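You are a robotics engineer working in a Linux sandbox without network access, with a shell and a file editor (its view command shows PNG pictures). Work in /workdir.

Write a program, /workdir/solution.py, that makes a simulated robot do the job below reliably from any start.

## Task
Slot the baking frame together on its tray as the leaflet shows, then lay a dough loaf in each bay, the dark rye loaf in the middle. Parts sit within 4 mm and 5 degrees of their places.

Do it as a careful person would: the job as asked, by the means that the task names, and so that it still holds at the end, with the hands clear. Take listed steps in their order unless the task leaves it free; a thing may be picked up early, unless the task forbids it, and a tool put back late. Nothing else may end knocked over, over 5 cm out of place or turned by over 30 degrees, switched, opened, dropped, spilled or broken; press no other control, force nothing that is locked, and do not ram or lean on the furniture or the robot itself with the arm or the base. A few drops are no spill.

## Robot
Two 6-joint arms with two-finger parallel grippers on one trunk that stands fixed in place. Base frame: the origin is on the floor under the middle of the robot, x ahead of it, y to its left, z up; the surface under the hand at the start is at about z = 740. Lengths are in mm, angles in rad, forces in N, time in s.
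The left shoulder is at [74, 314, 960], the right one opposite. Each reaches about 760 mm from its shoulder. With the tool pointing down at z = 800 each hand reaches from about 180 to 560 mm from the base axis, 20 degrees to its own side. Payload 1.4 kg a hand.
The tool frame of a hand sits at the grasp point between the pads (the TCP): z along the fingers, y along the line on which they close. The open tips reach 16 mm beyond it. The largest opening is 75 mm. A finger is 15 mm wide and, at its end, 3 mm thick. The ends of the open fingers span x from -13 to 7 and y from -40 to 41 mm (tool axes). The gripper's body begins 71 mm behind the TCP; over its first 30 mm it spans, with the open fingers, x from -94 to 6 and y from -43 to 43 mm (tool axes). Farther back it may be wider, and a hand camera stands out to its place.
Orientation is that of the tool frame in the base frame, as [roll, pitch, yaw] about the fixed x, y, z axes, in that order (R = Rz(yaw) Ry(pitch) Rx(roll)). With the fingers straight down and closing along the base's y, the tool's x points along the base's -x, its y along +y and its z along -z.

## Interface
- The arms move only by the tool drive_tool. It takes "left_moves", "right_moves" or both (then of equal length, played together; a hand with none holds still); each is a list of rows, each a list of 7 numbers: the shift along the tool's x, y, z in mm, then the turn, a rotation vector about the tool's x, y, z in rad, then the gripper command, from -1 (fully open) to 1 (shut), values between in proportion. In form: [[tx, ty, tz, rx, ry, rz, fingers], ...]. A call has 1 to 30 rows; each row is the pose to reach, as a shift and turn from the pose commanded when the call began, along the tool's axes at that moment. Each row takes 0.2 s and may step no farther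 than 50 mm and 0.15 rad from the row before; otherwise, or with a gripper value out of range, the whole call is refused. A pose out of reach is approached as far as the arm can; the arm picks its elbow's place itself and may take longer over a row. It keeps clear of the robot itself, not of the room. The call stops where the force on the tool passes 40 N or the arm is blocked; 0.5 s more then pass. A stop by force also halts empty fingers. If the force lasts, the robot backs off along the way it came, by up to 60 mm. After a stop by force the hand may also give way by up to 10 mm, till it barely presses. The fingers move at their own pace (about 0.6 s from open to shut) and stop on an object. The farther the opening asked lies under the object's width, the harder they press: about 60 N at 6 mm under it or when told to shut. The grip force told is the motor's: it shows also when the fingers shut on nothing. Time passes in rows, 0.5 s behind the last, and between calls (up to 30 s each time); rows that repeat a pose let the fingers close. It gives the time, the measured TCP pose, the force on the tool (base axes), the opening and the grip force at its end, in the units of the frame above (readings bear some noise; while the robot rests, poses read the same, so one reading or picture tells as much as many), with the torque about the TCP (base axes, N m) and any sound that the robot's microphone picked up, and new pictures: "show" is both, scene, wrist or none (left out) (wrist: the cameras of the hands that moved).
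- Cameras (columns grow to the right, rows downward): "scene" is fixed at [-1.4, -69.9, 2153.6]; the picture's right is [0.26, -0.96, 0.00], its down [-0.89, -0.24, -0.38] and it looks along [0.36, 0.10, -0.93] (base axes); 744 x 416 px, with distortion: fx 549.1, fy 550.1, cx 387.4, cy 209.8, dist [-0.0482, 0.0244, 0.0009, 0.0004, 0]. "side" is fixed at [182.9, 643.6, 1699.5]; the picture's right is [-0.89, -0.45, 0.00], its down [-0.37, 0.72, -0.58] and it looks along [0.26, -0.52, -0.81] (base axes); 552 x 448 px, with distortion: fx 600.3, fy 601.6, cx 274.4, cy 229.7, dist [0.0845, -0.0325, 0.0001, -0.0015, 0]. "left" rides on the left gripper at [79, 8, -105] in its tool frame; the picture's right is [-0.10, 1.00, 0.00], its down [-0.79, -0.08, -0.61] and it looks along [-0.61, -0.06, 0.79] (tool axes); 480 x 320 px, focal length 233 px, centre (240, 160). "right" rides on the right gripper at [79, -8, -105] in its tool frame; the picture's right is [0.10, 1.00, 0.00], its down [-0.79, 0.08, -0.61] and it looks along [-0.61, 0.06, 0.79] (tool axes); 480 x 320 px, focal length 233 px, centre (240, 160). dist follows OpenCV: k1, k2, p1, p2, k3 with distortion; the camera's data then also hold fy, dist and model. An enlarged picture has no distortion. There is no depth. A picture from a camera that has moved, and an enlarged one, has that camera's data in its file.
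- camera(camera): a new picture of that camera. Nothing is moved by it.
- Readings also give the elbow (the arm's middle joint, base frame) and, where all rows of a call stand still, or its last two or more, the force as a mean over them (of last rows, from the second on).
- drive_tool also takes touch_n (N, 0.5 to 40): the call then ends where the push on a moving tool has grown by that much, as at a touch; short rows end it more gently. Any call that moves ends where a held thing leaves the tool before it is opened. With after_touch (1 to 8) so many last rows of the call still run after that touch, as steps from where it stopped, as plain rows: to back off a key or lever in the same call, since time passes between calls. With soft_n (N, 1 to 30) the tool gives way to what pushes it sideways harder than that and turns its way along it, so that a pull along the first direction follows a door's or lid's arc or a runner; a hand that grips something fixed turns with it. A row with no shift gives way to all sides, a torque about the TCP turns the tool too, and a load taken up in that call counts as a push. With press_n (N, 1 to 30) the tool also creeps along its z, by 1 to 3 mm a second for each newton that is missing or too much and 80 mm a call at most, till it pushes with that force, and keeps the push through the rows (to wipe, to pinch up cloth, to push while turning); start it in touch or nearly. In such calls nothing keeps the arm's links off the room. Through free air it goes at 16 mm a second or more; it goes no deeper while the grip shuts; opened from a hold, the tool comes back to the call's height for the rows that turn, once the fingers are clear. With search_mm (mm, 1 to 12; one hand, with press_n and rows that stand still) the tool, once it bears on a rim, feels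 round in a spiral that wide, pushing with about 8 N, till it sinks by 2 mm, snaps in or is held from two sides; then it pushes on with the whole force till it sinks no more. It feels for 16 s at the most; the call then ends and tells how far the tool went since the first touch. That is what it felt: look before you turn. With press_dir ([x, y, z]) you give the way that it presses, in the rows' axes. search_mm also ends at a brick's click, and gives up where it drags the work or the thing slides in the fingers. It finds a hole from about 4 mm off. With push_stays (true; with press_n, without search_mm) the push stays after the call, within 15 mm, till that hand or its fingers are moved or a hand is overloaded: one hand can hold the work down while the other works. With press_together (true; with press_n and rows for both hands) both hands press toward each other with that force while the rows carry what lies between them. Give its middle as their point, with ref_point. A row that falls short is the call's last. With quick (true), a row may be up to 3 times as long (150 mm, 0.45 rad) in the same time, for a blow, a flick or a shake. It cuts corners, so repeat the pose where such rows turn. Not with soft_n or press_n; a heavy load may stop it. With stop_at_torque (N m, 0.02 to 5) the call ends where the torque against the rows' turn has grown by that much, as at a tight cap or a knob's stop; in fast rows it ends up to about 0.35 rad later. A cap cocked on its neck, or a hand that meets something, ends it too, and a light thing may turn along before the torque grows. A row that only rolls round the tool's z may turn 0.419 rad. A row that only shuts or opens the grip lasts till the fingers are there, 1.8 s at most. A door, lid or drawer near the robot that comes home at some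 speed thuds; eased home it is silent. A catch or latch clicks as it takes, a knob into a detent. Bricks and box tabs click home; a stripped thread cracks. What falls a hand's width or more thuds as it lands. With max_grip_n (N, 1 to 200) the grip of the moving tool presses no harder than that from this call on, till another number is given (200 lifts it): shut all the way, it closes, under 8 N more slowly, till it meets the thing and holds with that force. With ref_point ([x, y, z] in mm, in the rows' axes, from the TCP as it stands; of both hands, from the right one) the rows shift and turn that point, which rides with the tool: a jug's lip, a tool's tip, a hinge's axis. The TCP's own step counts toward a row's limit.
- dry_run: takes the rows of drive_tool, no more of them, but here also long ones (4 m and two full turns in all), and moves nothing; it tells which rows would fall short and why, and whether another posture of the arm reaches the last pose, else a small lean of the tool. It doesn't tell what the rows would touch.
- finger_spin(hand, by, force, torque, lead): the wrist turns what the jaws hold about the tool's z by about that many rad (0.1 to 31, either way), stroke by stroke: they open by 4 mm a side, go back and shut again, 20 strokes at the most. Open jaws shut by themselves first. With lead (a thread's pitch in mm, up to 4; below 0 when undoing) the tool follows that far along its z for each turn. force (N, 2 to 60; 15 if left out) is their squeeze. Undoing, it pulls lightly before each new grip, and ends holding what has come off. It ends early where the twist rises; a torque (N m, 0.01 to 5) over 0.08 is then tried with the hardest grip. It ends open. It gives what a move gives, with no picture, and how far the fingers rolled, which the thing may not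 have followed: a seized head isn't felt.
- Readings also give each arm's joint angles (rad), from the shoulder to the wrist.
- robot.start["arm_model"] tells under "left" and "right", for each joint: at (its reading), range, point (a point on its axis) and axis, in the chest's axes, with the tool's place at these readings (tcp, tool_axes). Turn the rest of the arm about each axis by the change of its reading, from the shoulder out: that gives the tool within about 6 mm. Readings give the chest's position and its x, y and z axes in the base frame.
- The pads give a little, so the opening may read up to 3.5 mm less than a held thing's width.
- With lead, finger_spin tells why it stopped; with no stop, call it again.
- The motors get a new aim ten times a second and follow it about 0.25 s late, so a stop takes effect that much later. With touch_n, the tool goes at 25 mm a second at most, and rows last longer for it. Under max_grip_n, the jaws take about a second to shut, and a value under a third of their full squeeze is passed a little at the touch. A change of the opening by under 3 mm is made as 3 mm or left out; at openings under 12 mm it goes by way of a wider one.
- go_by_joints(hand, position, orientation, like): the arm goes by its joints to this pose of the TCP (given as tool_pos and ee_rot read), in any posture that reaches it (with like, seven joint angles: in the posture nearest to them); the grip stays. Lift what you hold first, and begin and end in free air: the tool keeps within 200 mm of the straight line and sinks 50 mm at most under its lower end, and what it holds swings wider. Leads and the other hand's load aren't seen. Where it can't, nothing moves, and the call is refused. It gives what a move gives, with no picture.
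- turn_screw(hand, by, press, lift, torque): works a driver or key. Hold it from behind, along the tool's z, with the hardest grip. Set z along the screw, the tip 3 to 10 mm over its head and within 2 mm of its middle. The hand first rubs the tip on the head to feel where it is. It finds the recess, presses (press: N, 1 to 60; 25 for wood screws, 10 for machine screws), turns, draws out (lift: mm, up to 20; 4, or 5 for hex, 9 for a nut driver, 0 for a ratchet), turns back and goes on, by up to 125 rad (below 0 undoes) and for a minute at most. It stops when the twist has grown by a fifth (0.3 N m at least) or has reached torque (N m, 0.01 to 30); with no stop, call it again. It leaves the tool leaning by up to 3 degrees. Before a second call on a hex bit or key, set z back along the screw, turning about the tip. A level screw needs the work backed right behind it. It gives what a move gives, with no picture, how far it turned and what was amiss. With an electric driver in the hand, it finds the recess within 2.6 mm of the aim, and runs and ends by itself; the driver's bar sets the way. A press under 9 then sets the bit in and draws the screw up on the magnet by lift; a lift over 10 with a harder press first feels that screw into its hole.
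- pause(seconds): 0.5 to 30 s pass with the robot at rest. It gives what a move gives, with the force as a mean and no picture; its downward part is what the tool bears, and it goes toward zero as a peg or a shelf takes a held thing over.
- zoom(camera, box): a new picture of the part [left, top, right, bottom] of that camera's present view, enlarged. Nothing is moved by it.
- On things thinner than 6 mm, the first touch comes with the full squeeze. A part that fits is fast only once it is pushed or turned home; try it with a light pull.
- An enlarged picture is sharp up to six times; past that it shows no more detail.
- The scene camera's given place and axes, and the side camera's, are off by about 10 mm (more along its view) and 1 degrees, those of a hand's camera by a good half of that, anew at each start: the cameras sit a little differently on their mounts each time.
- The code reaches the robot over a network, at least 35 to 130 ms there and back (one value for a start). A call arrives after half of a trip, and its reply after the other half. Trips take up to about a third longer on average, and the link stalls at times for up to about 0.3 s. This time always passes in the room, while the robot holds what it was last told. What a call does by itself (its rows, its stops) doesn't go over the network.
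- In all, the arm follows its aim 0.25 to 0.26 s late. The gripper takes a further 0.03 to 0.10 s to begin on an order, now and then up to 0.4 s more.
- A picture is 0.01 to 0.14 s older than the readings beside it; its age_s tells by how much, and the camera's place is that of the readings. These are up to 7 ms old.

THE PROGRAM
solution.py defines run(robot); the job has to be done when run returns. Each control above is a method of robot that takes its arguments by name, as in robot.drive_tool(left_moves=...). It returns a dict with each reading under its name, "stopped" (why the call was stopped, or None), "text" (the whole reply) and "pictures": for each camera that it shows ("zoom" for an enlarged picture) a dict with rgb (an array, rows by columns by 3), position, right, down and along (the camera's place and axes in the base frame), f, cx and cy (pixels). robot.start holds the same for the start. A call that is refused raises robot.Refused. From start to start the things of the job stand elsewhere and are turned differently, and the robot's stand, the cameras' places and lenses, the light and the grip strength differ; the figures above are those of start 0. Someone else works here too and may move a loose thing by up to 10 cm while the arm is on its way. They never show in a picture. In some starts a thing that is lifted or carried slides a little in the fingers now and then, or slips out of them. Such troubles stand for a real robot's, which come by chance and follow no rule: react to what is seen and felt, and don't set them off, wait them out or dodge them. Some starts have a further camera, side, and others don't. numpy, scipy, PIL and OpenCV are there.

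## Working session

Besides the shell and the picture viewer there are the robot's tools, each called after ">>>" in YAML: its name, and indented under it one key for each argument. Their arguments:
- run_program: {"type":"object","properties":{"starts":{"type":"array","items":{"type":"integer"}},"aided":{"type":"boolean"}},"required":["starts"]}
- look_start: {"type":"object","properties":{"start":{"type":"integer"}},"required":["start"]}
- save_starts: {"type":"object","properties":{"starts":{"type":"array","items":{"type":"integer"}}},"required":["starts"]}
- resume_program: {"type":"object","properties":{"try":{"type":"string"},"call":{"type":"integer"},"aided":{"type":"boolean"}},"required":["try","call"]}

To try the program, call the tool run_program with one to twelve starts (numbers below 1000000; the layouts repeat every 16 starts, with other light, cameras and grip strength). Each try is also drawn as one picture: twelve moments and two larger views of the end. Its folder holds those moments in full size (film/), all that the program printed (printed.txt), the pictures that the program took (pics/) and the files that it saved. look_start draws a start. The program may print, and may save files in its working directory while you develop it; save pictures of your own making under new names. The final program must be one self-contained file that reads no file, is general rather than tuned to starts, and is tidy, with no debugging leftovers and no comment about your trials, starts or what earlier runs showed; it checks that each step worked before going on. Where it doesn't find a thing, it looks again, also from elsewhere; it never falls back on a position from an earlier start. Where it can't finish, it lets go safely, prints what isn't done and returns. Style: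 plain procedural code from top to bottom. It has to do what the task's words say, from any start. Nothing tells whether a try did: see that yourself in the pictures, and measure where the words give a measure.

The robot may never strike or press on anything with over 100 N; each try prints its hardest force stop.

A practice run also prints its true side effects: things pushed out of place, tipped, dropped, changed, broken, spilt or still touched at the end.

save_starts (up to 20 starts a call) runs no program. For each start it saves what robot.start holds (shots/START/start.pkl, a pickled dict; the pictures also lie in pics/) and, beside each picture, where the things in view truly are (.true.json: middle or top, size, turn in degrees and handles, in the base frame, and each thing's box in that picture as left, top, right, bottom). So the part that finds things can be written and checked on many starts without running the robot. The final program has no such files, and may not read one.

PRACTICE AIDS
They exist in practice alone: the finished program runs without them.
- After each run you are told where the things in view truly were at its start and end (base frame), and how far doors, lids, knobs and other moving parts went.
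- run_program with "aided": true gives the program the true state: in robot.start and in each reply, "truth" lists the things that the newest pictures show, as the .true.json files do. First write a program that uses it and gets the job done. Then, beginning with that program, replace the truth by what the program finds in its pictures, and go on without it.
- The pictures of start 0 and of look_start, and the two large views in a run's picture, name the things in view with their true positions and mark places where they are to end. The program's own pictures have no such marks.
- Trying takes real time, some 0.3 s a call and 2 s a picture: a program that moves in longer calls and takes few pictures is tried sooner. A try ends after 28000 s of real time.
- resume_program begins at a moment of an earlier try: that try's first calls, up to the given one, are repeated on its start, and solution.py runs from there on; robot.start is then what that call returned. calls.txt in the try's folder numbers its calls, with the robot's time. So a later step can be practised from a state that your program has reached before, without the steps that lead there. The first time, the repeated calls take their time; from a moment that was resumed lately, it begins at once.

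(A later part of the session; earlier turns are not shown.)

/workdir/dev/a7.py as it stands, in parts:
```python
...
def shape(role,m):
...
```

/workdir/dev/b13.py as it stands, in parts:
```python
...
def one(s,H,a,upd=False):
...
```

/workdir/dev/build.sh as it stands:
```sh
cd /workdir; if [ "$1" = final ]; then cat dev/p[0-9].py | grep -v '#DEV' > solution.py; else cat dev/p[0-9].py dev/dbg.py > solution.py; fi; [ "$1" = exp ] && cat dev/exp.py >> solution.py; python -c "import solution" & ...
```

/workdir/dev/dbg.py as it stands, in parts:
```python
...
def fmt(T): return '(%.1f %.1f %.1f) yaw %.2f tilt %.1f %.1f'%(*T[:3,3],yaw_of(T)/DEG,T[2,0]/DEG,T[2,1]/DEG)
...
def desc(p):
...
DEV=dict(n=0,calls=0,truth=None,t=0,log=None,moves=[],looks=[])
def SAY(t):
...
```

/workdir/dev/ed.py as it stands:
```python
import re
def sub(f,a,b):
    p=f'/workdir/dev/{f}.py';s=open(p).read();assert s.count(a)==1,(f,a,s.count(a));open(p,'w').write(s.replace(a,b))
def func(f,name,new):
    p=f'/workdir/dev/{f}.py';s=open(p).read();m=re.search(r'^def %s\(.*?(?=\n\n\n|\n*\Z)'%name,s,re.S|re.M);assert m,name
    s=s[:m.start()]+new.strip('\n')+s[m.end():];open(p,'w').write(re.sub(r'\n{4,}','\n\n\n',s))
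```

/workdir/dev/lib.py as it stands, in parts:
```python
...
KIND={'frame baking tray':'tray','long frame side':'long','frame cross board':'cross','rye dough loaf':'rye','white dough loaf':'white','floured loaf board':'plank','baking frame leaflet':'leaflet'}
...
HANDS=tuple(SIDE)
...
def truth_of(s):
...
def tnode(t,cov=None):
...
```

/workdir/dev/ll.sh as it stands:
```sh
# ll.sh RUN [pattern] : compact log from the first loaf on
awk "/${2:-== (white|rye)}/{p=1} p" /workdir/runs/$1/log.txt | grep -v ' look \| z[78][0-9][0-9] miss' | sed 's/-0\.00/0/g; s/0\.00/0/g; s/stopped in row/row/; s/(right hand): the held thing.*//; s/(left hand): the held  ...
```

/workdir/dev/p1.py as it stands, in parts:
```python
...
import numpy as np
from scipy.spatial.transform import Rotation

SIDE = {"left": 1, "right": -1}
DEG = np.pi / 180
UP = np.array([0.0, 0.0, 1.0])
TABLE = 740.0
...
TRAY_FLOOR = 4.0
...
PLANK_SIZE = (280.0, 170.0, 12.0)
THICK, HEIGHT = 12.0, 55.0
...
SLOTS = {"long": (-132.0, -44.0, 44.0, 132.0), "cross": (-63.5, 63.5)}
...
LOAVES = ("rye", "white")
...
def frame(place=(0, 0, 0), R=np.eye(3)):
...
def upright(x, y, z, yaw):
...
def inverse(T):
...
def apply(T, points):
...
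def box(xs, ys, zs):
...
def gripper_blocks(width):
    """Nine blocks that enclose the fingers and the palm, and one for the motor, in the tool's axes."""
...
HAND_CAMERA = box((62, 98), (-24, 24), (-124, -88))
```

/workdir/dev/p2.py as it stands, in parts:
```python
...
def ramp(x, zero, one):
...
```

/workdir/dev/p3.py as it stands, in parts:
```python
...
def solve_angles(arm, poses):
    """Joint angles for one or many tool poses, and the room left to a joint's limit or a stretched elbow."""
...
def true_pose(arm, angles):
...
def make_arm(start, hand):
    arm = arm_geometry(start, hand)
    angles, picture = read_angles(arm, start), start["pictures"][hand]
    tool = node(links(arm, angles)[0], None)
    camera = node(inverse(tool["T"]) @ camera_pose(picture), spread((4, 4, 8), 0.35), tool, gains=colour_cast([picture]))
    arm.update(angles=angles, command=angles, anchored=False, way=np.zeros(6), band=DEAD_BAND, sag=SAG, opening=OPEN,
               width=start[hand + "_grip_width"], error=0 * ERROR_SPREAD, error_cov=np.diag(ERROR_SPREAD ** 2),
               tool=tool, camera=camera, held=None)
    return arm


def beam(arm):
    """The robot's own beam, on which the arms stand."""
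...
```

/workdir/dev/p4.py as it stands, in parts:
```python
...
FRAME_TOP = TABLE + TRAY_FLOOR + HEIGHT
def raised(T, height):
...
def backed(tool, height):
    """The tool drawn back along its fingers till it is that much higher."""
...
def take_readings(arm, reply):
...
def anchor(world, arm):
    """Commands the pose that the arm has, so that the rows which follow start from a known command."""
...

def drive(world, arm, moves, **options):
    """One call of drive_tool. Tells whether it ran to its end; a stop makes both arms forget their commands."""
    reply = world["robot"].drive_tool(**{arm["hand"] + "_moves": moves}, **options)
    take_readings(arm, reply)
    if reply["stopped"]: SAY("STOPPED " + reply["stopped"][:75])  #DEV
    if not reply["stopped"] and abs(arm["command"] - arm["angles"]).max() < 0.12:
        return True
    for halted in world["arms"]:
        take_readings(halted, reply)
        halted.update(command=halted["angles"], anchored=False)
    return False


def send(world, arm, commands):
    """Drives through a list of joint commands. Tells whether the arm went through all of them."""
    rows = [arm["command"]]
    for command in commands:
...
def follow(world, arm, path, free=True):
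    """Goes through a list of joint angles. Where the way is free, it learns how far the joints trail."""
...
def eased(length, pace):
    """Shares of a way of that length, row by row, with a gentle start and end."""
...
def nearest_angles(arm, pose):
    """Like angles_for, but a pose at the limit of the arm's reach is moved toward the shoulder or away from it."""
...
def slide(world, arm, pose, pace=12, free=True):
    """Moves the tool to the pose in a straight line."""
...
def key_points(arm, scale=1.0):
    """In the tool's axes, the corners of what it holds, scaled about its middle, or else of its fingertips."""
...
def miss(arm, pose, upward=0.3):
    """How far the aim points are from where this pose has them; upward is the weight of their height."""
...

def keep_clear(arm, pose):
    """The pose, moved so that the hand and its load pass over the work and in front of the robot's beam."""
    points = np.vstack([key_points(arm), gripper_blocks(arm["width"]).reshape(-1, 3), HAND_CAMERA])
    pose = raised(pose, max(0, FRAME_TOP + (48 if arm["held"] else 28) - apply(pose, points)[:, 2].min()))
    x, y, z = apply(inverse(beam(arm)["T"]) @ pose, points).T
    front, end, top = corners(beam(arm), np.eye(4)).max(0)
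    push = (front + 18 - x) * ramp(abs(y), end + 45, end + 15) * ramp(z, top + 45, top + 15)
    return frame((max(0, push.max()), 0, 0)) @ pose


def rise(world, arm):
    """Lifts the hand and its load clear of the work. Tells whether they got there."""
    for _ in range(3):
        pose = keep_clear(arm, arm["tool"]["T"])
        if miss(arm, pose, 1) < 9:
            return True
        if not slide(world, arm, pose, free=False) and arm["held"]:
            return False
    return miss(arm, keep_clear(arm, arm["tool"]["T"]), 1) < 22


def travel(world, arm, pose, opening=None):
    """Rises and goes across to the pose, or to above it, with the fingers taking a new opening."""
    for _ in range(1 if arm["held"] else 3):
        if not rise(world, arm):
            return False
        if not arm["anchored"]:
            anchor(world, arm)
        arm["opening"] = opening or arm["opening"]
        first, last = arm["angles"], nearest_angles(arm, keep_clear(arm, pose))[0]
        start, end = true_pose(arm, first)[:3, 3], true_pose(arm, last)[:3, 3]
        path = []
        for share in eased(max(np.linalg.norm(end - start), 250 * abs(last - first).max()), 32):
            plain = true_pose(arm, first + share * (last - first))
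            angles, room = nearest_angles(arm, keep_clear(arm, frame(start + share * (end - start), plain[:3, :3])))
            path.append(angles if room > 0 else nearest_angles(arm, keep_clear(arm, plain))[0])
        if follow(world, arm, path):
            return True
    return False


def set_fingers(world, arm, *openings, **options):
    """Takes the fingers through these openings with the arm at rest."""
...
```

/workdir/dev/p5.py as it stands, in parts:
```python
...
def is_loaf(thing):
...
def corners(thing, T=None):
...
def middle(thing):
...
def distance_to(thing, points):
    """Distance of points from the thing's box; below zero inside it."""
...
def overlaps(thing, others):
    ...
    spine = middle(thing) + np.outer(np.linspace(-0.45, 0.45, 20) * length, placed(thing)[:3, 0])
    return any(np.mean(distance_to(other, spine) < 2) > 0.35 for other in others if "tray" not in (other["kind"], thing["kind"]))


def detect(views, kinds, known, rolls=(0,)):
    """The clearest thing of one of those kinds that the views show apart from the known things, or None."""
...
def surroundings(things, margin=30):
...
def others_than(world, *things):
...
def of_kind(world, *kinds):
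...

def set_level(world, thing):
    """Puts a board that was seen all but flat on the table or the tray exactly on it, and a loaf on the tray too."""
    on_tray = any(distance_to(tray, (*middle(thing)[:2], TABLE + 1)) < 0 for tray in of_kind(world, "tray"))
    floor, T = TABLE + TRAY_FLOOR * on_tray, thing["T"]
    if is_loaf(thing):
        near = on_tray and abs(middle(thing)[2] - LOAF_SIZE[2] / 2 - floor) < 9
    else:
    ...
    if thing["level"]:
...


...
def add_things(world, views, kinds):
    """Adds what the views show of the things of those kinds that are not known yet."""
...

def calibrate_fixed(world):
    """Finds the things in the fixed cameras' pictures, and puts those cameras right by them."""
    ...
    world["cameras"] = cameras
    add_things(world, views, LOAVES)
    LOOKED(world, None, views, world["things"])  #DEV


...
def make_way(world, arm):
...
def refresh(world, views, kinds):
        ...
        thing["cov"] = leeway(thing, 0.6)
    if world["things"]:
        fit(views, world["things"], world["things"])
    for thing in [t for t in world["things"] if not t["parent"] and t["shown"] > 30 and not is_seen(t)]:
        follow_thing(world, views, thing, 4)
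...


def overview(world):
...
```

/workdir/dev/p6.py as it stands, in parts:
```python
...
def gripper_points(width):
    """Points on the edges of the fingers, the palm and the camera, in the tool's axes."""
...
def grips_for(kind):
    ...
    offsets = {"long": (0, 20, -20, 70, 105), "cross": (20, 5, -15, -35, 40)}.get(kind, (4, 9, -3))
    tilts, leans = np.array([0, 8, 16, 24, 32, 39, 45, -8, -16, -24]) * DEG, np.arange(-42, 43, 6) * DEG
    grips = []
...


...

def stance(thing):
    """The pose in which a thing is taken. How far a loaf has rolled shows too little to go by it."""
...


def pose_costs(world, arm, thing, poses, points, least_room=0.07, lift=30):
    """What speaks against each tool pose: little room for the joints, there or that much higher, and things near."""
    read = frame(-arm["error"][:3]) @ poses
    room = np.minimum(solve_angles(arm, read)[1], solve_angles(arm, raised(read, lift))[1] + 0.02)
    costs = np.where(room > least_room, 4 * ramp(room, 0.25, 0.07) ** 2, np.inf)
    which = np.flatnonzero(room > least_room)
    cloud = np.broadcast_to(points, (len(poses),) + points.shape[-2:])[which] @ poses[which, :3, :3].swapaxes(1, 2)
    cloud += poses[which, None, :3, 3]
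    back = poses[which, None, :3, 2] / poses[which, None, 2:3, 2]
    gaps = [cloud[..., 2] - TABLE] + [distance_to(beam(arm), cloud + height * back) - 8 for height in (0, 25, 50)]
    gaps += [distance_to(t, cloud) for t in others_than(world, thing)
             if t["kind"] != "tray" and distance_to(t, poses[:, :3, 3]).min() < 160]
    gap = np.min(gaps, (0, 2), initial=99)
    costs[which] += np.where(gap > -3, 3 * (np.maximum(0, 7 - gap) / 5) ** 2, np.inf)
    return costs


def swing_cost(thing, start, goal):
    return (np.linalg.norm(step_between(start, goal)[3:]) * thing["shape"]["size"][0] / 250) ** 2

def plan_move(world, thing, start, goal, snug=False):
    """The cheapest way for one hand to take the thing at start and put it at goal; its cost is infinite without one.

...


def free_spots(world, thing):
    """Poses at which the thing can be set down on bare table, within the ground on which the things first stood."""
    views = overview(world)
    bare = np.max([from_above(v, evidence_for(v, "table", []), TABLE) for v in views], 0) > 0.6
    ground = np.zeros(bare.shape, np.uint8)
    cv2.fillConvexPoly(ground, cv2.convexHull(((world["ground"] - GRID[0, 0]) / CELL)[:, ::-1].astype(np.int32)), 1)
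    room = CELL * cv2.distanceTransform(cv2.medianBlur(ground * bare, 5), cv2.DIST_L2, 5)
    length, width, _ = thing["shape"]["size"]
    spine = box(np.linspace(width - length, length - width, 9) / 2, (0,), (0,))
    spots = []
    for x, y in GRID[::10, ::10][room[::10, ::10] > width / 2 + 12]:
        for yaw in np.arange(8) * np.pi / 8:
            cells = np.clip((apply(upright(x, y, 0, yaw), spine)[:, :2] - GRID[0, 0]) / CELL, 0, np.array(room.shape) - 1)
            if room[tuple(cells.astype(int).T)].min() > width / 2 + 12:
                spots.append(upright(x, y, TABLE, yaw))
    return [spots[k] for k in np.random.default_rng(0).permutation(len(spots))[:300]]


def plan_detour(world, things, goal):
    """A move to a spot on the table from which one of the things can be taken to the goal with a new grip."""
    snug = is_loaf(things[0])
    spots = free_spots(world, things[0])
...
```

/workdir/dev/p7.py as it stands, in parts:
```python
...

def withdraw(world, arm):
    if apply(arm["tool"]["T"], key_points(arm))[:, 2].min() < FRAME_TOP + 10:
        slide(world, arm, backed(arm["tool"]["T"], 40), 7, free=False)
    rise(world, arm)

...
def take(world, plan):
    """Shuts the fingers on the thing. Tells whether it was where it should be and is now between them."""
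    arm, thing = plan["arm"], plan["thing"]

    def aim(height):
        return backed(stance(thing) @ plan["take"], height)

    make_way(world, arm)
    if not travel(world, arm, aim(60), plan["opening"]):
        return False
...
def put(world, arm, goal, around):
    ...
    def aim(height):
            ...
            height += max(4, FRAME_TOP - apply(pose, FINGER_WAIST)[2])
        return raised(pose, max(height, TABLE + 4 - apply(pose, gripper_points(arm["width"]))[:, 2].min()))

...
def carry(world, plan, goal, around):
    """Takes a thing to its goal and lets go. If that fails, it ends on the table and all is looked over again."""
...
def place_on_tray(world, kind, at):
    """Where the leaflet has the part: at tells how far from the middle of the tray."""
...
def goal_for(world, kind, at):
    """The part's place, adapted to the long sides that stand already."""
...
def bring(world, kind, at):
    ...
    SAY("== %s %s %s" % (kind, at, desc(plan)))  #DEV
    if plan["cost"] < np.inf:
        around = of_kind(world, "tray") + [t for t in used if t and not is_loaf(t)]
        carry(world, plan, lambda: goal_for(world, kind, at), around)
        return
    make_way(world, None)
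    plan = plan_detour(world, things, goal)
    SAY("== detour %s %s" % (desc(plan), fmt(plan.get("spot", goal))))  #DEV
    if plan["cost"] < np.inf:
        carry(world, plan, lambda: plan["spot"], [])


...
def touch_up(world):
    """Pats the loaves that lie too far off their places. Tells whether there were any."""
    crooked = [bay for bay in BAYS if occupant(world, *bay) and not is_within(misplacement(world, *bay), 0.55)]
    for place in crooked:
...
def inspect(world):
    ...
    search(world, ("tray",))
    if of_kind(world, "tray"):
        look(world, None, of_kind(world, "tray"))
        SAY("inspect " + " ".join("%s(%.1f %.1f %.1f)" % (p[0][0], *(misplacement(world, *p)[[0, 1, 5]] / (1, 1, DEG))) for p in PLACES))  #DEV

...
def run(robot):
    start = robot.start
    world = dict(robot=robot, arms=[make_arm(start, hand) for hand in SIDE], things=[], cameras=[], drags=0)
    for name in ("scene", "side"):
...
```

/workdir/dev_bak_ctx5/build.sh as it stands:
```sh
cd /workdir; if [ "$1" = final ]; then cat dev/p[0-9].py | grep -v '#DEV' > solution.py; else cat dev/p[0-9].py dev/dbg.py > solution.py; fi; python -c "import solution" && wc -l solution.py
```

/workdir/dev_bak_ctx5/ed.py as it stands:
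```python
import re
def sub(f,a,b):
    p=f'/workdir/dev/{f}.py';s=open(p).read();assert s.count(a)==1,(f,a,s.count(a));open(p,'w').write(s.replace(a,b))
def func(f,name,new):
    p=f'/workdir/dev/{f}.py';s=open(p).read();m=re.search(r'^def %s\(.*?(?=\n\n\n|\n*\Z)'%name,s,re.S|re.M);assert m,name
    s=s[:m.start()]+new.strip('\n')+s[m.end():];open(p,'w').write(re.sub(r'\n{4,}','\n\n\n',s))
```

```bash
cd /workdir && python - <<'E'
exec(open('dev/ed.py').read())
func('p4','drive','''
def drive(world, arm, moves, **options):
    """One call of drive_tool. Tells whether it ran to its end; if not, both arms forget their commands."""
    reply = world["robot"].drive_tool(**{arm["hand"] + "_moves": moves}, **options)
    take_readings(arm, reply)
    if reply["stopped"]: SAY("STOPPED " + reply["stopped"][:75])  #DEV
    if "out of reach" in reply["text"]: SAY("SHORT " + reply["text"].split("out of reach")[1][36:].split("\\n")[0])  #DEV
    trailing = abs(arm["command"] - arm["angles"]).max()
    if not reply["stopped"] and "out of reach" not in reply["text"] and trailing < 0.12:
        return True
    for halted in world["arms"]:
        take_readings(halted, reply)
        halted.update(command=halted["angles"], anchored=False)
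    return False
''')
func('p4','keep_clear','''
def work_top(world):
    return max([FRAME_TOP] + [corners(t)[:, 2].max() for t in world["things"] if not t["parent"]])


def over_beam(arm, pose):
    """How far the points of the hand and its load lie behind the beam's front, within its ends and under its top."""
    points = np.vstack([key_points(arm), gripper_blocks(arm["width"]).reshape(-1, 3), HAND_CAMERA])
    x, y, z = apply(inverse(beam(arm)["T"]) @ pose, points).T
    front, end, top = corners(beam(arm), np.eye(4)).max(0)
    return front - x, end - abs(y), top - z


def keep_clear(world, arm, pose):
    """The pose, moved so that the hand and its load pass over the work and in front of the robot's beam."""
    points = np.vstack([key_points(arm), gripper_blocks(arm["width"]).reshape(-1, 3), HAND_CAMERA])
    pose = raised(pose, max(0, work_top(world) + (48 if arm["held"] else 28) - apply(pose, points)[:, 2].min()))
    behind, within, under = over_beam(arm, pose)
    push = (behind + 22) * ramp(within, -45, -20) * ramp(under, -55, -30)
    return frame((max(0, push.max()), 0, 0)) @ pose
''')
func('p4','rise','''
def rise(world, arm):
    """Lifts the hand and its load clear of the work, after drawing them from under the beam. Tells whether it did."""
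    behind, within, under = over_beam(arm, arm["tool"]["T"])
    caught = (behind > -6) & (within > -6) & (under > 0)
    if caught.any():
        ways = [(behind[caught].max() + 14, 0, 7), (0, SIDE[arm["hand"]] * (within[caught].max() + 14), 7)]
        if not slide(world, arm, frame(min(ways, key=np.linalg.norm)) @ arm["tool"]["T"], 5, free=False) and arm["held"]:
            return False
    for _ in range(3):
        pose = keep_clear(world, arm, arm["tool"]["T"])
        if miss(arm, pose, 1) < 9:
            return True
        if not slide(world, arm, pose, free=False) and arm["held"]:
            return False
    return miss(arm, keep_clear(world, arm, arm["tool"]["T"]), 1) < 22
''')
func('p4','travel','''
def travel(world, arm, pose, opening=None):
    """Rises and goes across to the pose, or to above it, with the fingers taking a new opening."""
    for _ in range(1 if arm["held"] else 3):
        if not rise(world, arm):
            return False
        if not arm["anchored"]:
            anchor(world, arm)
        arm["opening"] = opening or arm["opening"]
        first, last = arm["angles"], nearest_angles(arm, keep_clear(world, arm, pose))[0]
        start, end = true_pose(arm, first)[:3, 3], true_pose(arm, last)[:3, 3]
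        path = []
        for share in eased(max(np.linalg.norm(end - start), 250 * abs(last - first).max()), 32):
            curved = true_pose(arm, first + share * (last - first))
            straight = frame(start + share * (end - start), curved[:3, :3])
            angles, room = nearest_angles(arm, keep_clear(world, arm, straight))
            path.append(angles if room > 0 else nearest_angles(arm, keep_clear(world, arm, curved))[0])
        if follow(world, arm, path):
            return True
    return False
''')
sub('p5','def set_level(','''def floor_at(world, points):
    """The height of the table, the tray's floor or the plank under these points."""
    flat = np.asarray(points) * (1, 1, 0) + UP * (TABLE + 1)
    supports = [(t, TRAY_FLOOR) for t in of_kind(world, "tray")] + [(t, PLANK_SIZE[2]) for t in world["planks"]]
    return flat[..., 2] - 1 + sum(height * (distance_to(t, flat) < 0) for t, height in supports)


def set_level(''')
sub('p5','''    on_tray = any(distance_to(tray, (*middle(thing)[:2], TABLE + 1)) < 0 for tray in of_kind(world, "tray"))
    floor, T = TABLE + TRAY_FLOOR * on_tray, thing["T"]
''','''    floor, T = floor_at(world, middle(thing)), thing["T"]
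''')
sub('p5','near = on_tray and abs','near = floor == TABLE + TRAY_FLOOR and abs')
sub('p5','def calibrate_fixed(','''def find_plank(world, views):
    plank = detect(views, ("plank",), world["things"])
    world["planks"] = [plank] if plank else []


def calibrate_fixed(''')
sub('p5','    add_things(world, views, LOAVES)\n','    add_things(world, views, LOAVES)\n    find_plank(world, views)\n')
sub('p5','if "tray" not in (other["kind"], thing["kind"]))','if not {"tray", "plank"} & {other["kind"], thing["kind"]})')

sub('p6','np.array([0, 8, 16, 24, 32, 39, 45, -8, -16, -24])','np.array([0, 8, 16, 24, 32, 39, 45, -8, -16, -24, -32])')
func('p6','pose_costs','''
def pose_costs(world, arm, thing, poses, points, least_room=0.07, lift=30):
    """What speaks against each tool pose: little room for the joints, there or that much higher, and things near."""
    read = frame(-arm["error"][:3]) @ poses
    room = np.minimum(solve_angles(arm, read)[1], solve_angles(arm, raised(read, lift))[1] + 0.02)
    costs = np.where(room > least_room, 4 * ramp(room, 0.25, 0.07) ** 2, np.inf)
    which = np.flatnonzero(room > least_room)
    poses, points = poses[which], np.broadcast_to(points, (len(poses),) + points.shape[-2:])[which]
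    cloud = points @ poses[:, :3, :3].swapaxes(1, 2) + poses[:, None, :3, 3]
    back = poses[:, None, :3, 2] / poses[:, None, 2:3, 2]
    gaps = [cloud[..., 2] - floor_at(world, cloud) + 7 * (points[..., 2] > 10)]
    gaps += [distance_to(beam(arm), cloud + height * back) - 18 for height in (0, 25, 50)]
    gaps += [distance_to(t, cloud) for t in others_than(world, thing)
             if t["kind"] != "tray" and distance_to(t, poses[:, :3, 3]).min(initial=999) < 160]
    gap = np.min(gaps, (0, 2), initial=99)
    costs[which] += np.where(gap > -3, 3 * (np.maximum(0, 7 - gap) / 5) ** 2, np.inf)
    return costs
''')
func('p6','plan_move','''
def ways_to_take(world, thing, start, snug):
    """For each hand, the best grips by which it can take the thing at start. Those like one that failed cost more.

    A snug goal leaves the fingers just their own room, so the tool may not lean there, nor tilt far.
    """
    grips = GRIPS[thing["kind"]]
    if snug:
        grips = pick(grips, (abs(grips["take"][:, 2, :2]) < (np.sin(25 * DEG), 0.01)).all(1))
    poses, ways = start @ grips["take"], []
    for arm in world["arms"]:
        costs = grips["cost"] + pose_costs(world, arm, thing, poses, grips["points"])
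        for pose in arm["failed"]:
            costs += 7 * np.exp(-np.sum(((poses - pose) / (0.35, 0.35, 0.35, 40)) ** 2, (1, 2)))
        which = np.argsort(costs)[:min(120, np.isfinite(costs).sum())]
        if len(which):
            ways.append((arm, dict(pick(grips, which), cost=costs[which])))
    return ways


def plan_move(world, thing, start, goal, snug=False, ways=None):
    """The cheapest way for one hand to take the thing at start and put it at goal; its cost is infinite without one."""
    release = gripper_points(20 if snug else thing["shape"]["size"][1] + 12)
    best = dict(cost=np.inf)
    for arm, grips in ways_to_take(world, thing, start, snug) if ways is None else ways:
        for end in (np.eye(4), HALF_TURN):
            costs = pose_costs(world, arm, thing, raised(goal, 3) @ end @ grips["held"], release, lift=62)
            costs += grips["cost"] + swing_cost(thing, start, goal @ end)
            if goal[2, 3] > FRAME_TOP - 5:
                costs += np.where(abs(grips["held"][:, 2, 1]) < 0.01, 12, np.inf)
            if costs.min() < best["cost"]:
                best = dict(pick(grips, costs.argmin()), arm=arm, thing=thing, end=end, cost=costs.min())
    return best
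''')
sub('p6','def stance(','''def pick(grips, which):
    return {key: values[which] for key, values in grips.items()}


def stance(''')
func('p6','free_spots','''
def free_spots(world, thing):
    """Poses at which the thing can be set down on the table or the plank, within the ground that is known to bear."""
    length, width, _ = thing["shape"]["size"]
    footprint = box(np.linspace(-1, 1, 15) * (length / 2 + 6), np.linspace(-1, 1, 3) * (width / 2 + 10), (8,))
    spots = np.array([upright(x, y, 0, yaw) for x, y in GRID[::12, ::12].reshape(-1, 2) for yaw in np.arange(8) * np.pi / 8])
    points = footprint @ spots[:, :3, :3].swapaxes(1, 2) + spots[:, None, :3, 3]
    floors = floor_at(world, points)
    spots[:, 2, 3] = floors.max(1)
    points[..., 2] += floors
    free = (world["ground"].find_simplex(points[..., :2]) >= 0) & (floors == floors[:, :1])
    for other in others_than(world, thing):
        free &= distance_to(other, points) > 6
    return list(np.random.default_rng(0).permutation(spots[free.all(1)])[:400])


def crossings(world):
    """Poses at which a loaf can rest for a moment on the frame, where two of its boards cross."""
    return [place_on_tray(world, "long", 0.93 * y) @ upright(0.97 * x, 0, HEIGHT, yaw)
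            for y in SLOTS["cross"] for x in SLOTS["long"] for yaw in np.arange(4) * np.pi / 4]
''')
func('p6','plan_detour','''
def plan_detour(world, things, goal, snug, further=1):
    """A move of one of the things to a spot from which it can go on to the goal with a new grip or the other hand."""
    spots = free_spots(world, things[0]) + (crossings(world) if snug else [])
    onward = [plan_move(world, things[0], spot, goal, snug, ways_to_take(world, things[0], spot, True))["cost"]
              for spot in spots]
    best = dict(cost=np.inf)
    for thing in things:
        ways = ways_to_take(world, thing, stance(thing), False)
        least = min([grips["cost"][0] for _, grips in ways], default=np.inf)
        for k in np.argsort(onward):
            if least + onward[k] < best["cost"] - 1:
                plan = plan_move(world, thing, stance(thing), spots[k], ways=ways)
                plan["cost"] += onward[k] + np.linalg.norm((spots[k] - thing["T"])[:3, 3]) / 150
                best = min(best, dict(plan, spot=spots[k]), key=lambda p: p["cost"])
    if best["cost"] == np.inf and further and min(onward, default=np.inf) < np.inf:
        return plan_detour(world, things, spots[np.argmin(onward)], False, further - 1)
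    return best
''')
sub('p1','from scipy.spatial.transform','from scipy.spatial import Delaunay\nfrom scipy.spatial.transform')
sub('p3','tool=tool, camera=camera, held=None)','tool=tool, camera=camera, held=None, failed=[])')
sub('p7','things=[], cameras=[], drags=0)','things=[], planks=[], cameras=[], drags=0)')
sub('p7','''        if world["things"]:
            world["ground"] = surroundings(world["things"], 15)[:, :2]
''','''        if of_kind(world, "tray"):
            world["ground"] = Delaunay(surroundings(of_kind(world, "tray", "long", "cross") + world["planks"], 20)[:, :2])
''')
sub('p7','< FRAME_TOP + 10:\n        slide(world, arm, backed','< work_top(world) + 10:\n        slide(world, arm, backed')
sub('p7','''    def aim(height):
        return backed(stance(thing) @ plan["take"], height)
''','''    def aim(height):
        pose = stance(thing) @ plan["take"]
        points = apply(pose, plan["points"])
        return backed(pose, max(height, (floor_at(world, points) + 1 - points[:, 2]).max()))
''')
sub('p7','''    arm, thing = plan["arm"], plan["thing"]
    if take(world, plan):
        home''','''    arm, thing = plan["arm"], plan["thing"]
    grip = stance(thing) @ plan["take"]
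    if take(world, plan):
        home''')
sub('p7','''    withdraw(world, arm)
    SAY("SEARCH")''','''    arm["failed"].append(grip)
    withdraw(world, arm)
    SAY("SEARCH")''')
sub('p7','''    if plan["cost"] < np.inf:
        around = of_kind(world, "tray") + [t for t in used if t and not is_loaf(t)]
        carry(world, plan, lambda: goal_for(world, kind, at), around)
        return
    make_way(world, None)
    plan = plan_detour(world, things, goal)
    SAY("== detour %s %s" % (desc(plan), fmt(plan.get("spot", goal))))  #DEV
    if plan["cost"] < np.inf:
        carry(world, plan, lambda: plan["spot"], [])
''','''    if plan["cost"] > 18:
        make_way(world, None)
        find_plank(world, overview(world))
        detour = plan_detour(world, things, goal, kind in LOAVES)
        SAY("== detour %s %s" % (desc(detour), fmt(detour.get("spot", goal))))  #DEV
        if detour["cost"] + 8 < plan["cost"]:
            carry(world, detour, lambda: detour["spot"], [])
            return
    if plan["cost"] < np.inf:
        around = of_kind(world, "tray") + [t for t in used if t and not is_loaf(t)]
        carry(world, plan, lambda: goal_for(world, kind, at), around)
''')
sub('p7','''        return raised(pose, max(height, TABLE + 4 - apply(pose, gripper_points(arm["width"]))[:, 2].min()))''',
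'''        return raised(pose, max(height, goal()[2, 3] + 4 - apply(pose, gripper_points(arm["width"]))[:, 2].min()))''')
E
cat > dev/a12.py <<'E'
exec(open('dev/lib.py').read())
def world_of(s,dx=0):
    st=pickle.load(open(f'shots/{s}/start.pkl','rb'));W=dict(arms=[make_arm(st,h) for h in HANDS],things=[tnode(t) for t in truth_of(s) if KIND[t['name']] in PARTS],planks=[tnode(t) for t in truth_of(s) if KIND[t['name']]=='plank'])
    W['planks'][0]['T']=W['planks'][0]['T']@upright(0,0,0,np.pi/2)
    W['ground']=Delaunay(surroundings(of_kind(W,'tray','long','cross')+W['planks'],20)[:,:2])
    for a in W['arms']: a['error'][0]=dx
    return W
if __name__=='__main__':
  for s in map(int,sys.argv[2:] or range(16)):
    W=world_of(s,float(sys.argv[1]));done=[];o='';t0=time.time()
    for k,at in PLACES:
        g=raised(place_on_tray(W,k,at),12*(k in LOAVES))
        C=[t for t in of_kind(W,k) if not any(t is d for d in done)]
        for _ in range(4):
            p=min((plan_move(W,t,t['T'],g,k in LOAVES) for t in C),key=lambda p:p['cost'])
            if p['cost']>18:
                d=plan_detour(W,C,g,k in LOAVES)
                if d['cost']+8<p['cost']:
                    o+=' [%s>%d,%d,%d]'%(desc(d),*d['spot'][:3,3]);d['thing']['T']=d['spot'];continue
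            break
        o+=' '+(desc(p) if p['cost']>7 else p['arm']['hand'][0])
        t=p.get('thing',C[0]);t['T']=place_on_tray(W,k,at);done.append(t)
        if len(done) in(2,6): o+=' |'
    print(s,o,'%.0fs'%(time.time()-t0),flush=True)
E
export OMP_NUM_THREADS=1; (python dev/a12.py 0 0 2 4 6 8 10 12 14 & python dev/a12.py 0 1 3 5 7 9 11 13 15; wait) 2>&1 | sort -n
```

```text
0  l L9(u20 t16 l30) | l l l l | [R11(u12 t39 l-6)>360,250,740] l r [R9(u12 t39 l12)>540,-290,752] r 9s
1  r r | r l l l | r r r 1s
2  r R11(u20 t16 l-36) | l l l l | r r [R11(u12 t45 l12)>540,-320,752] r 4s
3  r r | r r l l | r r r 1s
4  l l | L9(u5 t-16) l l l | r r r 1s
5  r R9(u20 t24 l-24) | l l l l | r r r 1s
6  r R8(u20 t16 l-30) | r l l l | r r [R6(u2 t-8 l-18)>510,-410,752] r 4s
7  r l | R7(u20 t32 l18) l l l | r r r 1s
8  l l | l l l l | [R9(u12 t45)>300,280,740] l l r 9s
9  R17(u20 t45 l-36) L15(u20 t32 l36) | l l l l | [R18(u10 t32)>425,26,799] l [L13(u2 t-8 l-30)>450,310,740] l [R5(u12 t39)>540,-290,752] r 12s
10  r l | l l l l | r r r 1s
11  r r | r l l l | r [R14(u-9 t-32 l6)>300,-380,752] r r 6s
12  R8(u-20 t-24 l18) R11(u20 t24 l-36) | R8(u40 t39 l12) l l l | r r [R13(u4 t-0 l30)>540,-380,752] r 4s
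13  r r | r l l l | r r [R5(u2 t-8 l-12)>360,-440,752] r 7s
14  l L11(u20 t32 l30) | l l l l | [R14(u4 t-0)>383,-67,799] l r r 5s
15  r R9(u20 t16 l-30) | r l l l | r r [R6(u12 t39)>540,-380,752] r 4s
```

```bash
cd /workdir; sed -i 's/misplacement(world, \*bay), 0.55)/misplacement(world, *bay), 0.72)/' dev/p7.py; sh dev/build.sh; python -c "import ast;ast.parse(open('solution.py').read())"; ls runs/015_start43 | grep -v '^l[0-9]'; ls runs/015_start43/pics | grep -v 'png$' | head -3;  ls runs/015_start43/pics | grep true | tail -2
```

```text
1865 solution.py
calls.txt
film
film.png
log.pkl
log.txt
pics
printed.txt
solution.py
000_left.json
000_right.json
000_scene.json
```

>>> run_program:
  starts: [57,60,66,59]

```text
start 57: the program ran to its end; ended at 966 s after 591 calls; force stops 0; side effects: none; picture: runs/018_start57/film.png
truly, at the start (base frame, mm): frame baking tray middle [492.0, 57.0, 748.0], turned -101.0 degrees; long frame side middle [659.0, 72.0, 767.0], turned -90.0 degrees; long frame side middle [704.0, 71.0, 767.0], turned -92.0 degrees; frame cross board middle [480.0, 270.0, 767.0], turned 0.0 degrees; frame cross board middle [557.0, 330.0, 767.0], turned -13.0 degrees; frame cross board middle [550.0, 382.0, 767.0], turned 3.0 degrees; frame cross board middle [469.0, 433.0, 767.0], turned 9.0 degrees; rye dough loaf middle [433.0, -232.0, 771.0], turned -126.0 degrees; white dough loaf middle [661.0, -195.0, 771.0], turned 7.0 degrees; white dough loaf middle [680.0, -320.0, 771.0], turned 17.0 degrees; floured loaf board middle [559.0, -260.0, 746.0], turned -98.0 degrees
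truly, at the end (base frame, mm): frame baking tray middle [492.0, 57.0, 748.0], turned -101.0 degrees; long frame side middle [555.0, 45.0, 771.0], turned -101.0 degrees; long frame side middle [430.0, 69.0, 771.0], turned -101.0 degrees; frame cross board middle [484.0, 14.0, 772.0], turned -11.0 degrees; frame cross board middle [467.0, -72.0, 771.0], turned -11.0 degrees; frame cross board middle [500.0, 101.0, 771.0], turned -11.0 degrees; frame cross board middle [518.0, 186.0, 771.0], turned -11.0 degrees; rye dough loaf middle [492.0, 58.0, 763.0], turned 170.0 degrees; white dough loaf middle [509.0, 142.0, 763.0], turned -11.0 degrees; white dough loaf middle [474.0, -29.0, 763.0], turned -11.0 degrees
The frame is together and the loaves are in their bays.
calls 591 real 1045

start 60: the program ran to its end; ended at 1515 s after 926 calls; force stops 0; side effects: none; picture: runs/018_start60/film.png
truly, at the start (base frame, mm): frame baking tray middle [478.0, -84.0, 748.0], turned -97.0 degrees; long frame side middle [646.0, -115.0, 767.0], turned -95.0 degrees; long frame side middle [690.0, -92.0, 767.0], turned -90.0 degrees; frame cross board middle [544.0, 129.0, 767.0], turned -2.0 degrees; frame cross board middle [565.0, 178.0, 767.0], turned 2.0 degrees; frame cross board middle [604.0, 248.0, 767.0], turned -5.0 degrees; frame cross board middle [513.0, 339.0, 767.0], turned 25.0 degrees; rye dough loaf middle [392.0, -478.0, 765.0], turned -80.0 degrees; white dough loaf middle [456.0, -341.0, 771.0], turned -77.0 degrees; white dough loaf middle [694.0, -362.0, 767.0], turned -107.0 degrees; floured loaf board middle [541.0, -398.0, 746.0], turned -84.0 degrees
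truly, at the end (base frame, mm): frame baking tray middle [478.0, -84.0, 748.0], turned -96.0 degrees; long frame side middle [541.0, -92.0, 771.0], turned -96.0 degrees; long frame side middle [414.0, -77.0, 771.0], turned -96.0 degrees; frame cross board middle [463.0, -216.0, 771.0], turned -6.0 degrees; frame cross board middle [473.0, -129.0, 771.0], turned -6.0 degrees; frame cross board middle [482.0, -41.0, 771.0], turned -6.0 degrees; frame cross board middle [462.0, 126.0, 755.0], turned 15.0 degrees; rye dough loaf middle [392.0, -478.0, 765.0], turned -80.0 degrees; white dough loaf middle [456.0, -341.0, 771.0], turned -77.0 degrees; white dough loaf middle [694.0, -362.0, 767.0], turned -107.0 degrees
Not in place: the cross board +132 mm from the tray's middle; the white loaf +88 mm from the tray's middle; the rye loaf +0 mm from the tray's middle; the white loaf -88 mm from the tray's middle.
calls 926 real 1649

start 66: the program ran to its end; ended at 753 s after 443 calls; force stops 0; side effects: none; picture: runs/018_start66/film.png
truly, at the start (base frame, mm): frame baking tray middle [434.0, 6.0, 748.0], turned -87.0 degrees; long frame side middle [586.0, -40.0, 767.0], turned -96.0 degrees; long frame side middle [665.0, -44.0, 767.0], turned -77.0 degrees; frame cross board middle [525.0, 231.0, 767.0], turned -11.0 degrees; frame cross board middle [493.0, 283.0, 767.0], turned 6.0 degrees; frame cross board middle [489.0, 346.0, 767.0], turned -7.0 degrees; frame cross board middle [490.0, 427.0, 767.0], turned -22.0 degrees; rye dough loaf middle [411.0, -290.0, 771.0], turned 58.0 degrees; white dough loaf middle [530.0, -312.0, 771.0], turned -92.0 degrees; white dough loaf middle [712.0, -313.0, 759.0], turned 133.0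 degrees; floured loaf board middle [530.0, -312.0, 746.0], turned -87.0 degrees
truly, at the end (base frame, mm): frame baking tray middle [434.0, 6.0, 748.0], turned -87.0 degrees; long frame side middle [496.0, 11.0, 771.0], turned -87.0 degrees; long frame side middle [369.0, 5.0, 771.0], turned -87.0 degrees; frame cross board middle [426.0, 140.0, 771.0], turned 2.0 degrees; frame cross board middle [435.0, -36.0, 772.0], turned 3.0 degrees; frame cross board middle [439.0, -123.0, 772.0], turned 3.0 degrees; frame cross board middle [430.0, 52.0, 771.0], turned 2.0 degrees; rye dough loaf middle [434.0, 8.0, 763.0], turned 2.0 degrees; white dough loaf middle [430.0, 96.0, 763.0], turned -179.0 degrees; white dough loaf middle [438.0, -80.0, 763.0], turned -178.0 degrees
The frame is together and the loaves are in their bays.
calls 443 real 772

start 59: the program ran to its end; ended at 2221 s after 1296 calls; force stops 0; side effects: none; picture: runs/018_start59/film.png
truly, at the start (base frame, mm): frame baking tray middle [307.0, -78.0, 748.0], turned -93.0 degrees; long frame side middle [473.0, -95.0, 767.0], turned -81.0 degrees; long frame side middle [543.0, -47.0, 767.0], turned -89.0 degrees; frame cross board middle [304.0, 168.0, 767.0], turned 15.0 degrees; frame cross board middle [365.0, 231.0, 767.0], turned -9.0 degrees; frame cross board middle [341.0, 297.0, 767.0], turned -2.0 degrees; frame cross board middle [279.0, 385.0, 767.0], turned 37.0 degrees; rye dough loaf middle [162.0, -447.0, 759.0], turned 2.0 degrees; white dough loaf middle [309.0, -290.0, 766.0], turned -174.0 degrees; white dough loaf middle [447.0, -437.0, 771.0], turned 55.0 degrees; floured loaf board middle [344.0, -388.0, 746.0], turned -83.0 degrees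; baking frame leaflet middle [699.0, 18.0, 873.0], turned -83.0 degrees
truly, at the end (base frame, mm): frame baking tray middle [307.0, -78.0, 748.0], turned -93.0 degrees; long frame side middle [376.0, 8.0, 780.0], turned -93.0 degrees; long frame side middle [543.0, -47.0, 767.0], turned -89.0 degrees; frame cross board middle [304.0, 168.0, 767.0], turned 15.0 degrees; frame cross board middle [365.0, 231.0, 767.0], turned -9.0 degrees; frame cross board middle [341.0, 297.0, 767.0], turned -2.0 degrees; frame cross board middle [279.0, 385.0, 767.0], turned 37.0 degrees; rye dough loaf middle [161.0, -447.0, 759.0], turned 2.0 degrees; white dough loaf middle [300.0, -288.0, 765.0], turned -176.0 degrees; white dough loaf middle [447.0, -437.0, 771.0], turned 55.0 degrees; floured loaf board middle [344.0, -388.0, 746.0], turned -83.0 degrees
Not in place: the long side +64 mm from the tray's middle; the cross board -132 mm from the tray's middle; the cross board -44 mm from the tray's middle; the cross board +44 mm from the tray's middle; the cross board +132 mm from the tray's middle; the white loaf +88 mm from the tray's middle; the rye loaf +0 mm from the tray's middle; the white loaf -88 mm from the tray's middle.
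calls 1296 real 2420
```

```bash
cd /workdir; sh dev/ll.sh 018_start60 "== cross 132" 300 | head -5; sh dev/ll.sh 018_start59 "== long" 500 | head -6; sh dev/ll.sh 018_start57 "" 150; sh dev/ll.sh 018_start66 "" 150
```

```text
c211   long -63.5 R0(u-0 t8); gm 0.7; stray long 104/180 -> 102/179 [0.2 0 0.4 | 0 -0.5 0.0]; stray tray 73/217 -> 147/216 [0 4.3 0 | 0 0 0.0]; in hand [-1 0.1 0.8 | 0 -0.5 0.0] w11.6; stray long 115/189 -> 114/188 [0.3 0 0.4 | 0 -0.4 0.0]; stray long 111/194 -> 124/187 [-0.5 0.1 -0.4 | 0 0.9 -0.0]; stray long 106/196 -> 113/188 [-0.7 0.1 -0.5 | 0 1.1 -0.0]; stray long 102/193 -> 114/188 [-0.7 0 -0.6 | 0 1.1 -0.0]; PUT FAILED; stray long 116/192 -> 117/193 [-0 -0 0.1 | 0 -0 -0.0]; in hand [-3.2 
c383   long -63.5 R0(u-0 t-0); gm 0.8; stray long 110/181 -> 109/181 [0.1 0 0.2 | 0 -0.1 0.0]; in hand [0.3 0.3 -1.8 | 0.2 0.7 0.0] w11.6; stray long 112/194 -> 115/195 [-0.4 0 -0.4 | -0 0.6 -0.0]; PUT FAILED; stray long 113/189 -> 112/189 [-0 -0 0.2 | 0 -0 -0.0]; in hand [-0.8 0.1 0.4 | 0.4 2.4 0.1] w11.6; stray long 104/177 -> 105/178 [-0.1 0 -0.3 | -0 0.2 -0.0]; stray long 107/184 -> 108/173 [-0.7 0.1 -1 | -0 1.2 -0.0]; stray long 107/184 -> 112/182 [-0.6 0 -0.7 | -0 1 -0.0]; stray long 104/1
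c664   long -63.5 L1(u-0 t16); gm 0.9; in hand [-2.6 -0.3 -2.6 | 0.3 1.9 0.1] w11.6; stray long 110/203 -> 124/209 [4.2 -0 -4.6 | 0 1.7 0.0]; stray long 106/200 -> 115/204 [0 -0 -4 | 0 1.4 0.0]; PUT FAILED; stray long 121/197 -> 123/199 [1.6 -0.1 -0.6 | 0 -0.6 0.1]; in hand [0.1 -0.2 -7.5 | 0.4 -1.1 -0.3] w11.6; stray long 124/213 -> 122/214 [0.7 -0 -0.4 | 0 -0.4 0.0]; stray long 122/213 -> 140/211 [-1.8 0.1 -1 | -0 1.5 -0.1]; PUT FAILED; stray long 122/205 -> 127/205 [-0.3 0 -0.5 | -0 0 0.0]; i
c845   long -63.5 L1(u-0 t16); SEARCH;
c880   long 63.5 R4(u70 t-0); SEARCH;

c270   white 88 X;
c275   detour R18(u10 t32) (437.4 51.1 799.0) yaw 169.7; gm 1.8; in hand [0.5 -0.1 2.3 | 0 -1.7 -1.1] w45.0; left at [1.4 -0.3 1 | 1.9 2.3 0.2];
c303   white 88 L0(u6 t8); gm 1.6; in hand [0.6 0 0.1 | 0 0.6 -0.4] w45.0; left at [-0.6 -0.2 -0 | 0 0 -0.3];
c340   rye 0 X;
c345   detour L14(u2 t-8 l-36) (450 310 740.0) yaw 0; gm 1.3; in hand [3.6 -0 -11 | 0 -0.2 0.6] w42.2; left at [-4.2 -4.5 -1.3 | 0.6 0.6 0.9];
c373   drag R0(u20 t-0)[-1.5 2.6 0.1 | 0 -0 -0.4]; gm 1.9; inspect l(1.3 0.3 0.5) l(0.5 0.8 0.5) c(-0.4 -1.3 0.1) c(-0 -1.4 0.0) c(0.8 -1.1 0.1) c(2 -
c416   rye 0 L1(u7 t16); gm 1.4; in hand [-0.2 0 0.9 | 0 -1.1 -0.0] w45.9; left at [0.9 -1.4 -0 | 0 0 1.5];
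c452   white -88 X;
c457   detour R5(u12 t39) (570 -260 752.0) yaw 0; gm 0.9; in hand [2.4 0 -0.7 | 0 -0.2 -0.7] w45.3; left at [-3.1 -0.7 0.4 | -3.7 -2.2 1.1];
c483   drag L1(u20 t8)[2.5 -1.8 0 | 0 0 -0.0]; gm 1.3; inspect l(0.6 -0.8 -0.0) l(0.8 -0.3 -0.1) c(-0.3 -0.8 -0.1) c(-0 -0.5 -0.0) c(-0.2 -1.1 -0.0) c
c541   white -88 R1(u7 t16); gm 1.8; in hand [2.2 0.1 -0.8 | -0 -1.7 -0.3] w45.6; left at [0.1 0.4 -0 | 0 0 -1.1]; inspect l(0.6 -0.9 -0.0) l(0.8 -0.3


c307   white 88 R3(u9 t24); gm 1.7; in hand [1.5 -0 -1.4 | 0 -1.5 0.7] w45.5; left at [2.5 0.4 0 | 0 0 -0.3];
c353   rye 0 R1(u7 t16); gm 2.3; in hand [1.6 -0 -0.4 | 0 -3.2 0.1] w45.9; left at [1.1 0.1 0 | 0 0 0.2];
c383   white -88 X;
c387   detour R12(u12 t45 l18) (510 -320 752.0) yaw 157.5; gm 1.8; in hand [-5.7 -0.2 -8.1 | 0 -4 -0.5] w44.2; left at [3 -2.9 0.4 | -5 0 -1.6];
c410   white -88 R0(u6 t8); gm 1.5; in hand [-1.4 -0.1 -2 | 0 0 0.1] w45.2; left at [0.2 0.3 0 | 0 0 -0.9]; inspect l(1.4 0.6 0.1) l(2 0.8 0.1) c(0.4 
```

```bash
cd /workdir && head -24 runs/018_start59/log.txt | cut -c1-150; ls runs/018_start59/pics | head -8; sh dev/ll.sh 018_start60 "== cross" 260 | head -9
```

```text
c8   look 4/11 82/90 12/20 216/273 t:0.73 c:0.83 c:0.89 c:0.82 c:0.91 l:0.87 w:0.85 w:0.83
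c11   look 206/366 l d[7.4 -2.8 -5.3 | 1.43 -3.17 1.39]
c13   look 205/313 l d[0.4 -0.4 2.4 | 0.14 0.18 -0.04]
c15   look 319/455 l d[0.6 -1.4 0.4 | 0.45 0.24 0.24]
c17   look 160/286 l d[0.7 -1.7 -0.0 | 0.22 0.06 0.24]
c21   look 186/385 r d[4.7 12.2 -1.8 | 0.65 -0.35 1.34]
c23   look 239/399 r d[-8.1 8.7 -0.5 | 0.16 0.28 1.15]
c25   look 175/296 r d[1.5 0.8 -0.0 | -0.21 -0.03 0.01]
c27   look 183/321 r d[1.3 -0.6 -1.4 | 0.35 -0.16 0.19]
c28 SHORT row 5 (row 5: the arm would meet the robot's body; short by 9.0 mm and 0.035 rad)
c30 SHORT row 3 (row 3: the arm would meet the robot's body; short by 8.0 mm and 0.035 rad)
c32 SHORT row 2 (row 2: the arm would meet the robot's body; short by 3.0 mm and 0.017 rad)
c38 SHORT row 2 (row 2: the arm would meet the robot's body; short by 5.0 mm and 0.017 rad)
c40 SHORT row 2 (row 2: the arm would meet the robot's body; short by 4.0 mm and 0.017 rad)
c42 SHORT row 2 (row 2: the arm would meet the robot's body; short by 4.0 mm and 0.017 rad)
c45   look 168/169 l d[-0.6 2.6 -4.1 | 0.17 -0.90 -0.13]
c49 SHORT row 2 (row 2: the arm would meet the robot's body; short by 5.0 mm and 0.017 rad)
c51 SHORT row 2 (row 2: the arm would meet the robot's body; short by 5.0 mm and 0.017 rad)
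c53 SHORT row 2 (row 2: the arm would meet the robot's body; short by 4.0 mm and 0.017 rad)
c56   look 239/340 l d[-0.9 -0.9 -0.5 | 0.13 -0.19 0.02]
c60 SHORT row 2 (row 2: the arm would meet the robot's body; short by 6.0 mm and 0.017 rad)
c62 SHORT row 2 (row 2: the arm would meet the robot's body; short by 6.0 mm and 0.017 rad)
c64 SHORT row 2 (row 2: the arm would meet the robot's body; short by 6.0 mm and 0.017 rad)
c67   look 111/160 l d[-0.1 1.0 0.0 | -0.01 -0.10 0.06]
000_left.json
000_left.png
000_right.json
000_right.png
000_scene.json
000_scene.png
000_side.json
000_side.png

c100   cross -132 R7(u40 t32 l12); gm 2.0; in hand [-0.5 0.1 3.5 | -0.1 0.3 0.1] w11.2; seated [-0.1 0.9 2.9 | 0.2 0.4 -0.4]; left at [0.7 0.2 0 | 0 0 -0.1];
c148   cross -44 L3(u40 t32); gm 1.7; STOPPED row 10; DROPPED width 0.0; SEARCH;
c167   cross -44 L3(u40 t32); gm 1.8; in hand [0.8 0.1 -0.4 | 0.1 0 -0.1] w11.2; seated [0.2 -0.6 1.6 | -0 -0 0.1]; left at [0.1 0.4 0 | 0 0 -0.0];
c224   cross 44 L1(u40 t16); gm 1.7; STOPPED row 12; DROPPED width 0.0; SEARCH;
c364   cross 44 L3(u20 t16); gm 1.7; in hand [-0.8 -0.1 2.2 | 0 -0.2 -0.2] w11.6; seated [0.2 0.4 0.9 | 0.4 0.1 0.1]; left at [0.2 0.4 0 | 0 0 0.1]; SHORT row 9 (row 9: the arm would meet the robot's body; short by 12 mm and 0 rad); SHORT row 2 (row 2: the arm
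```

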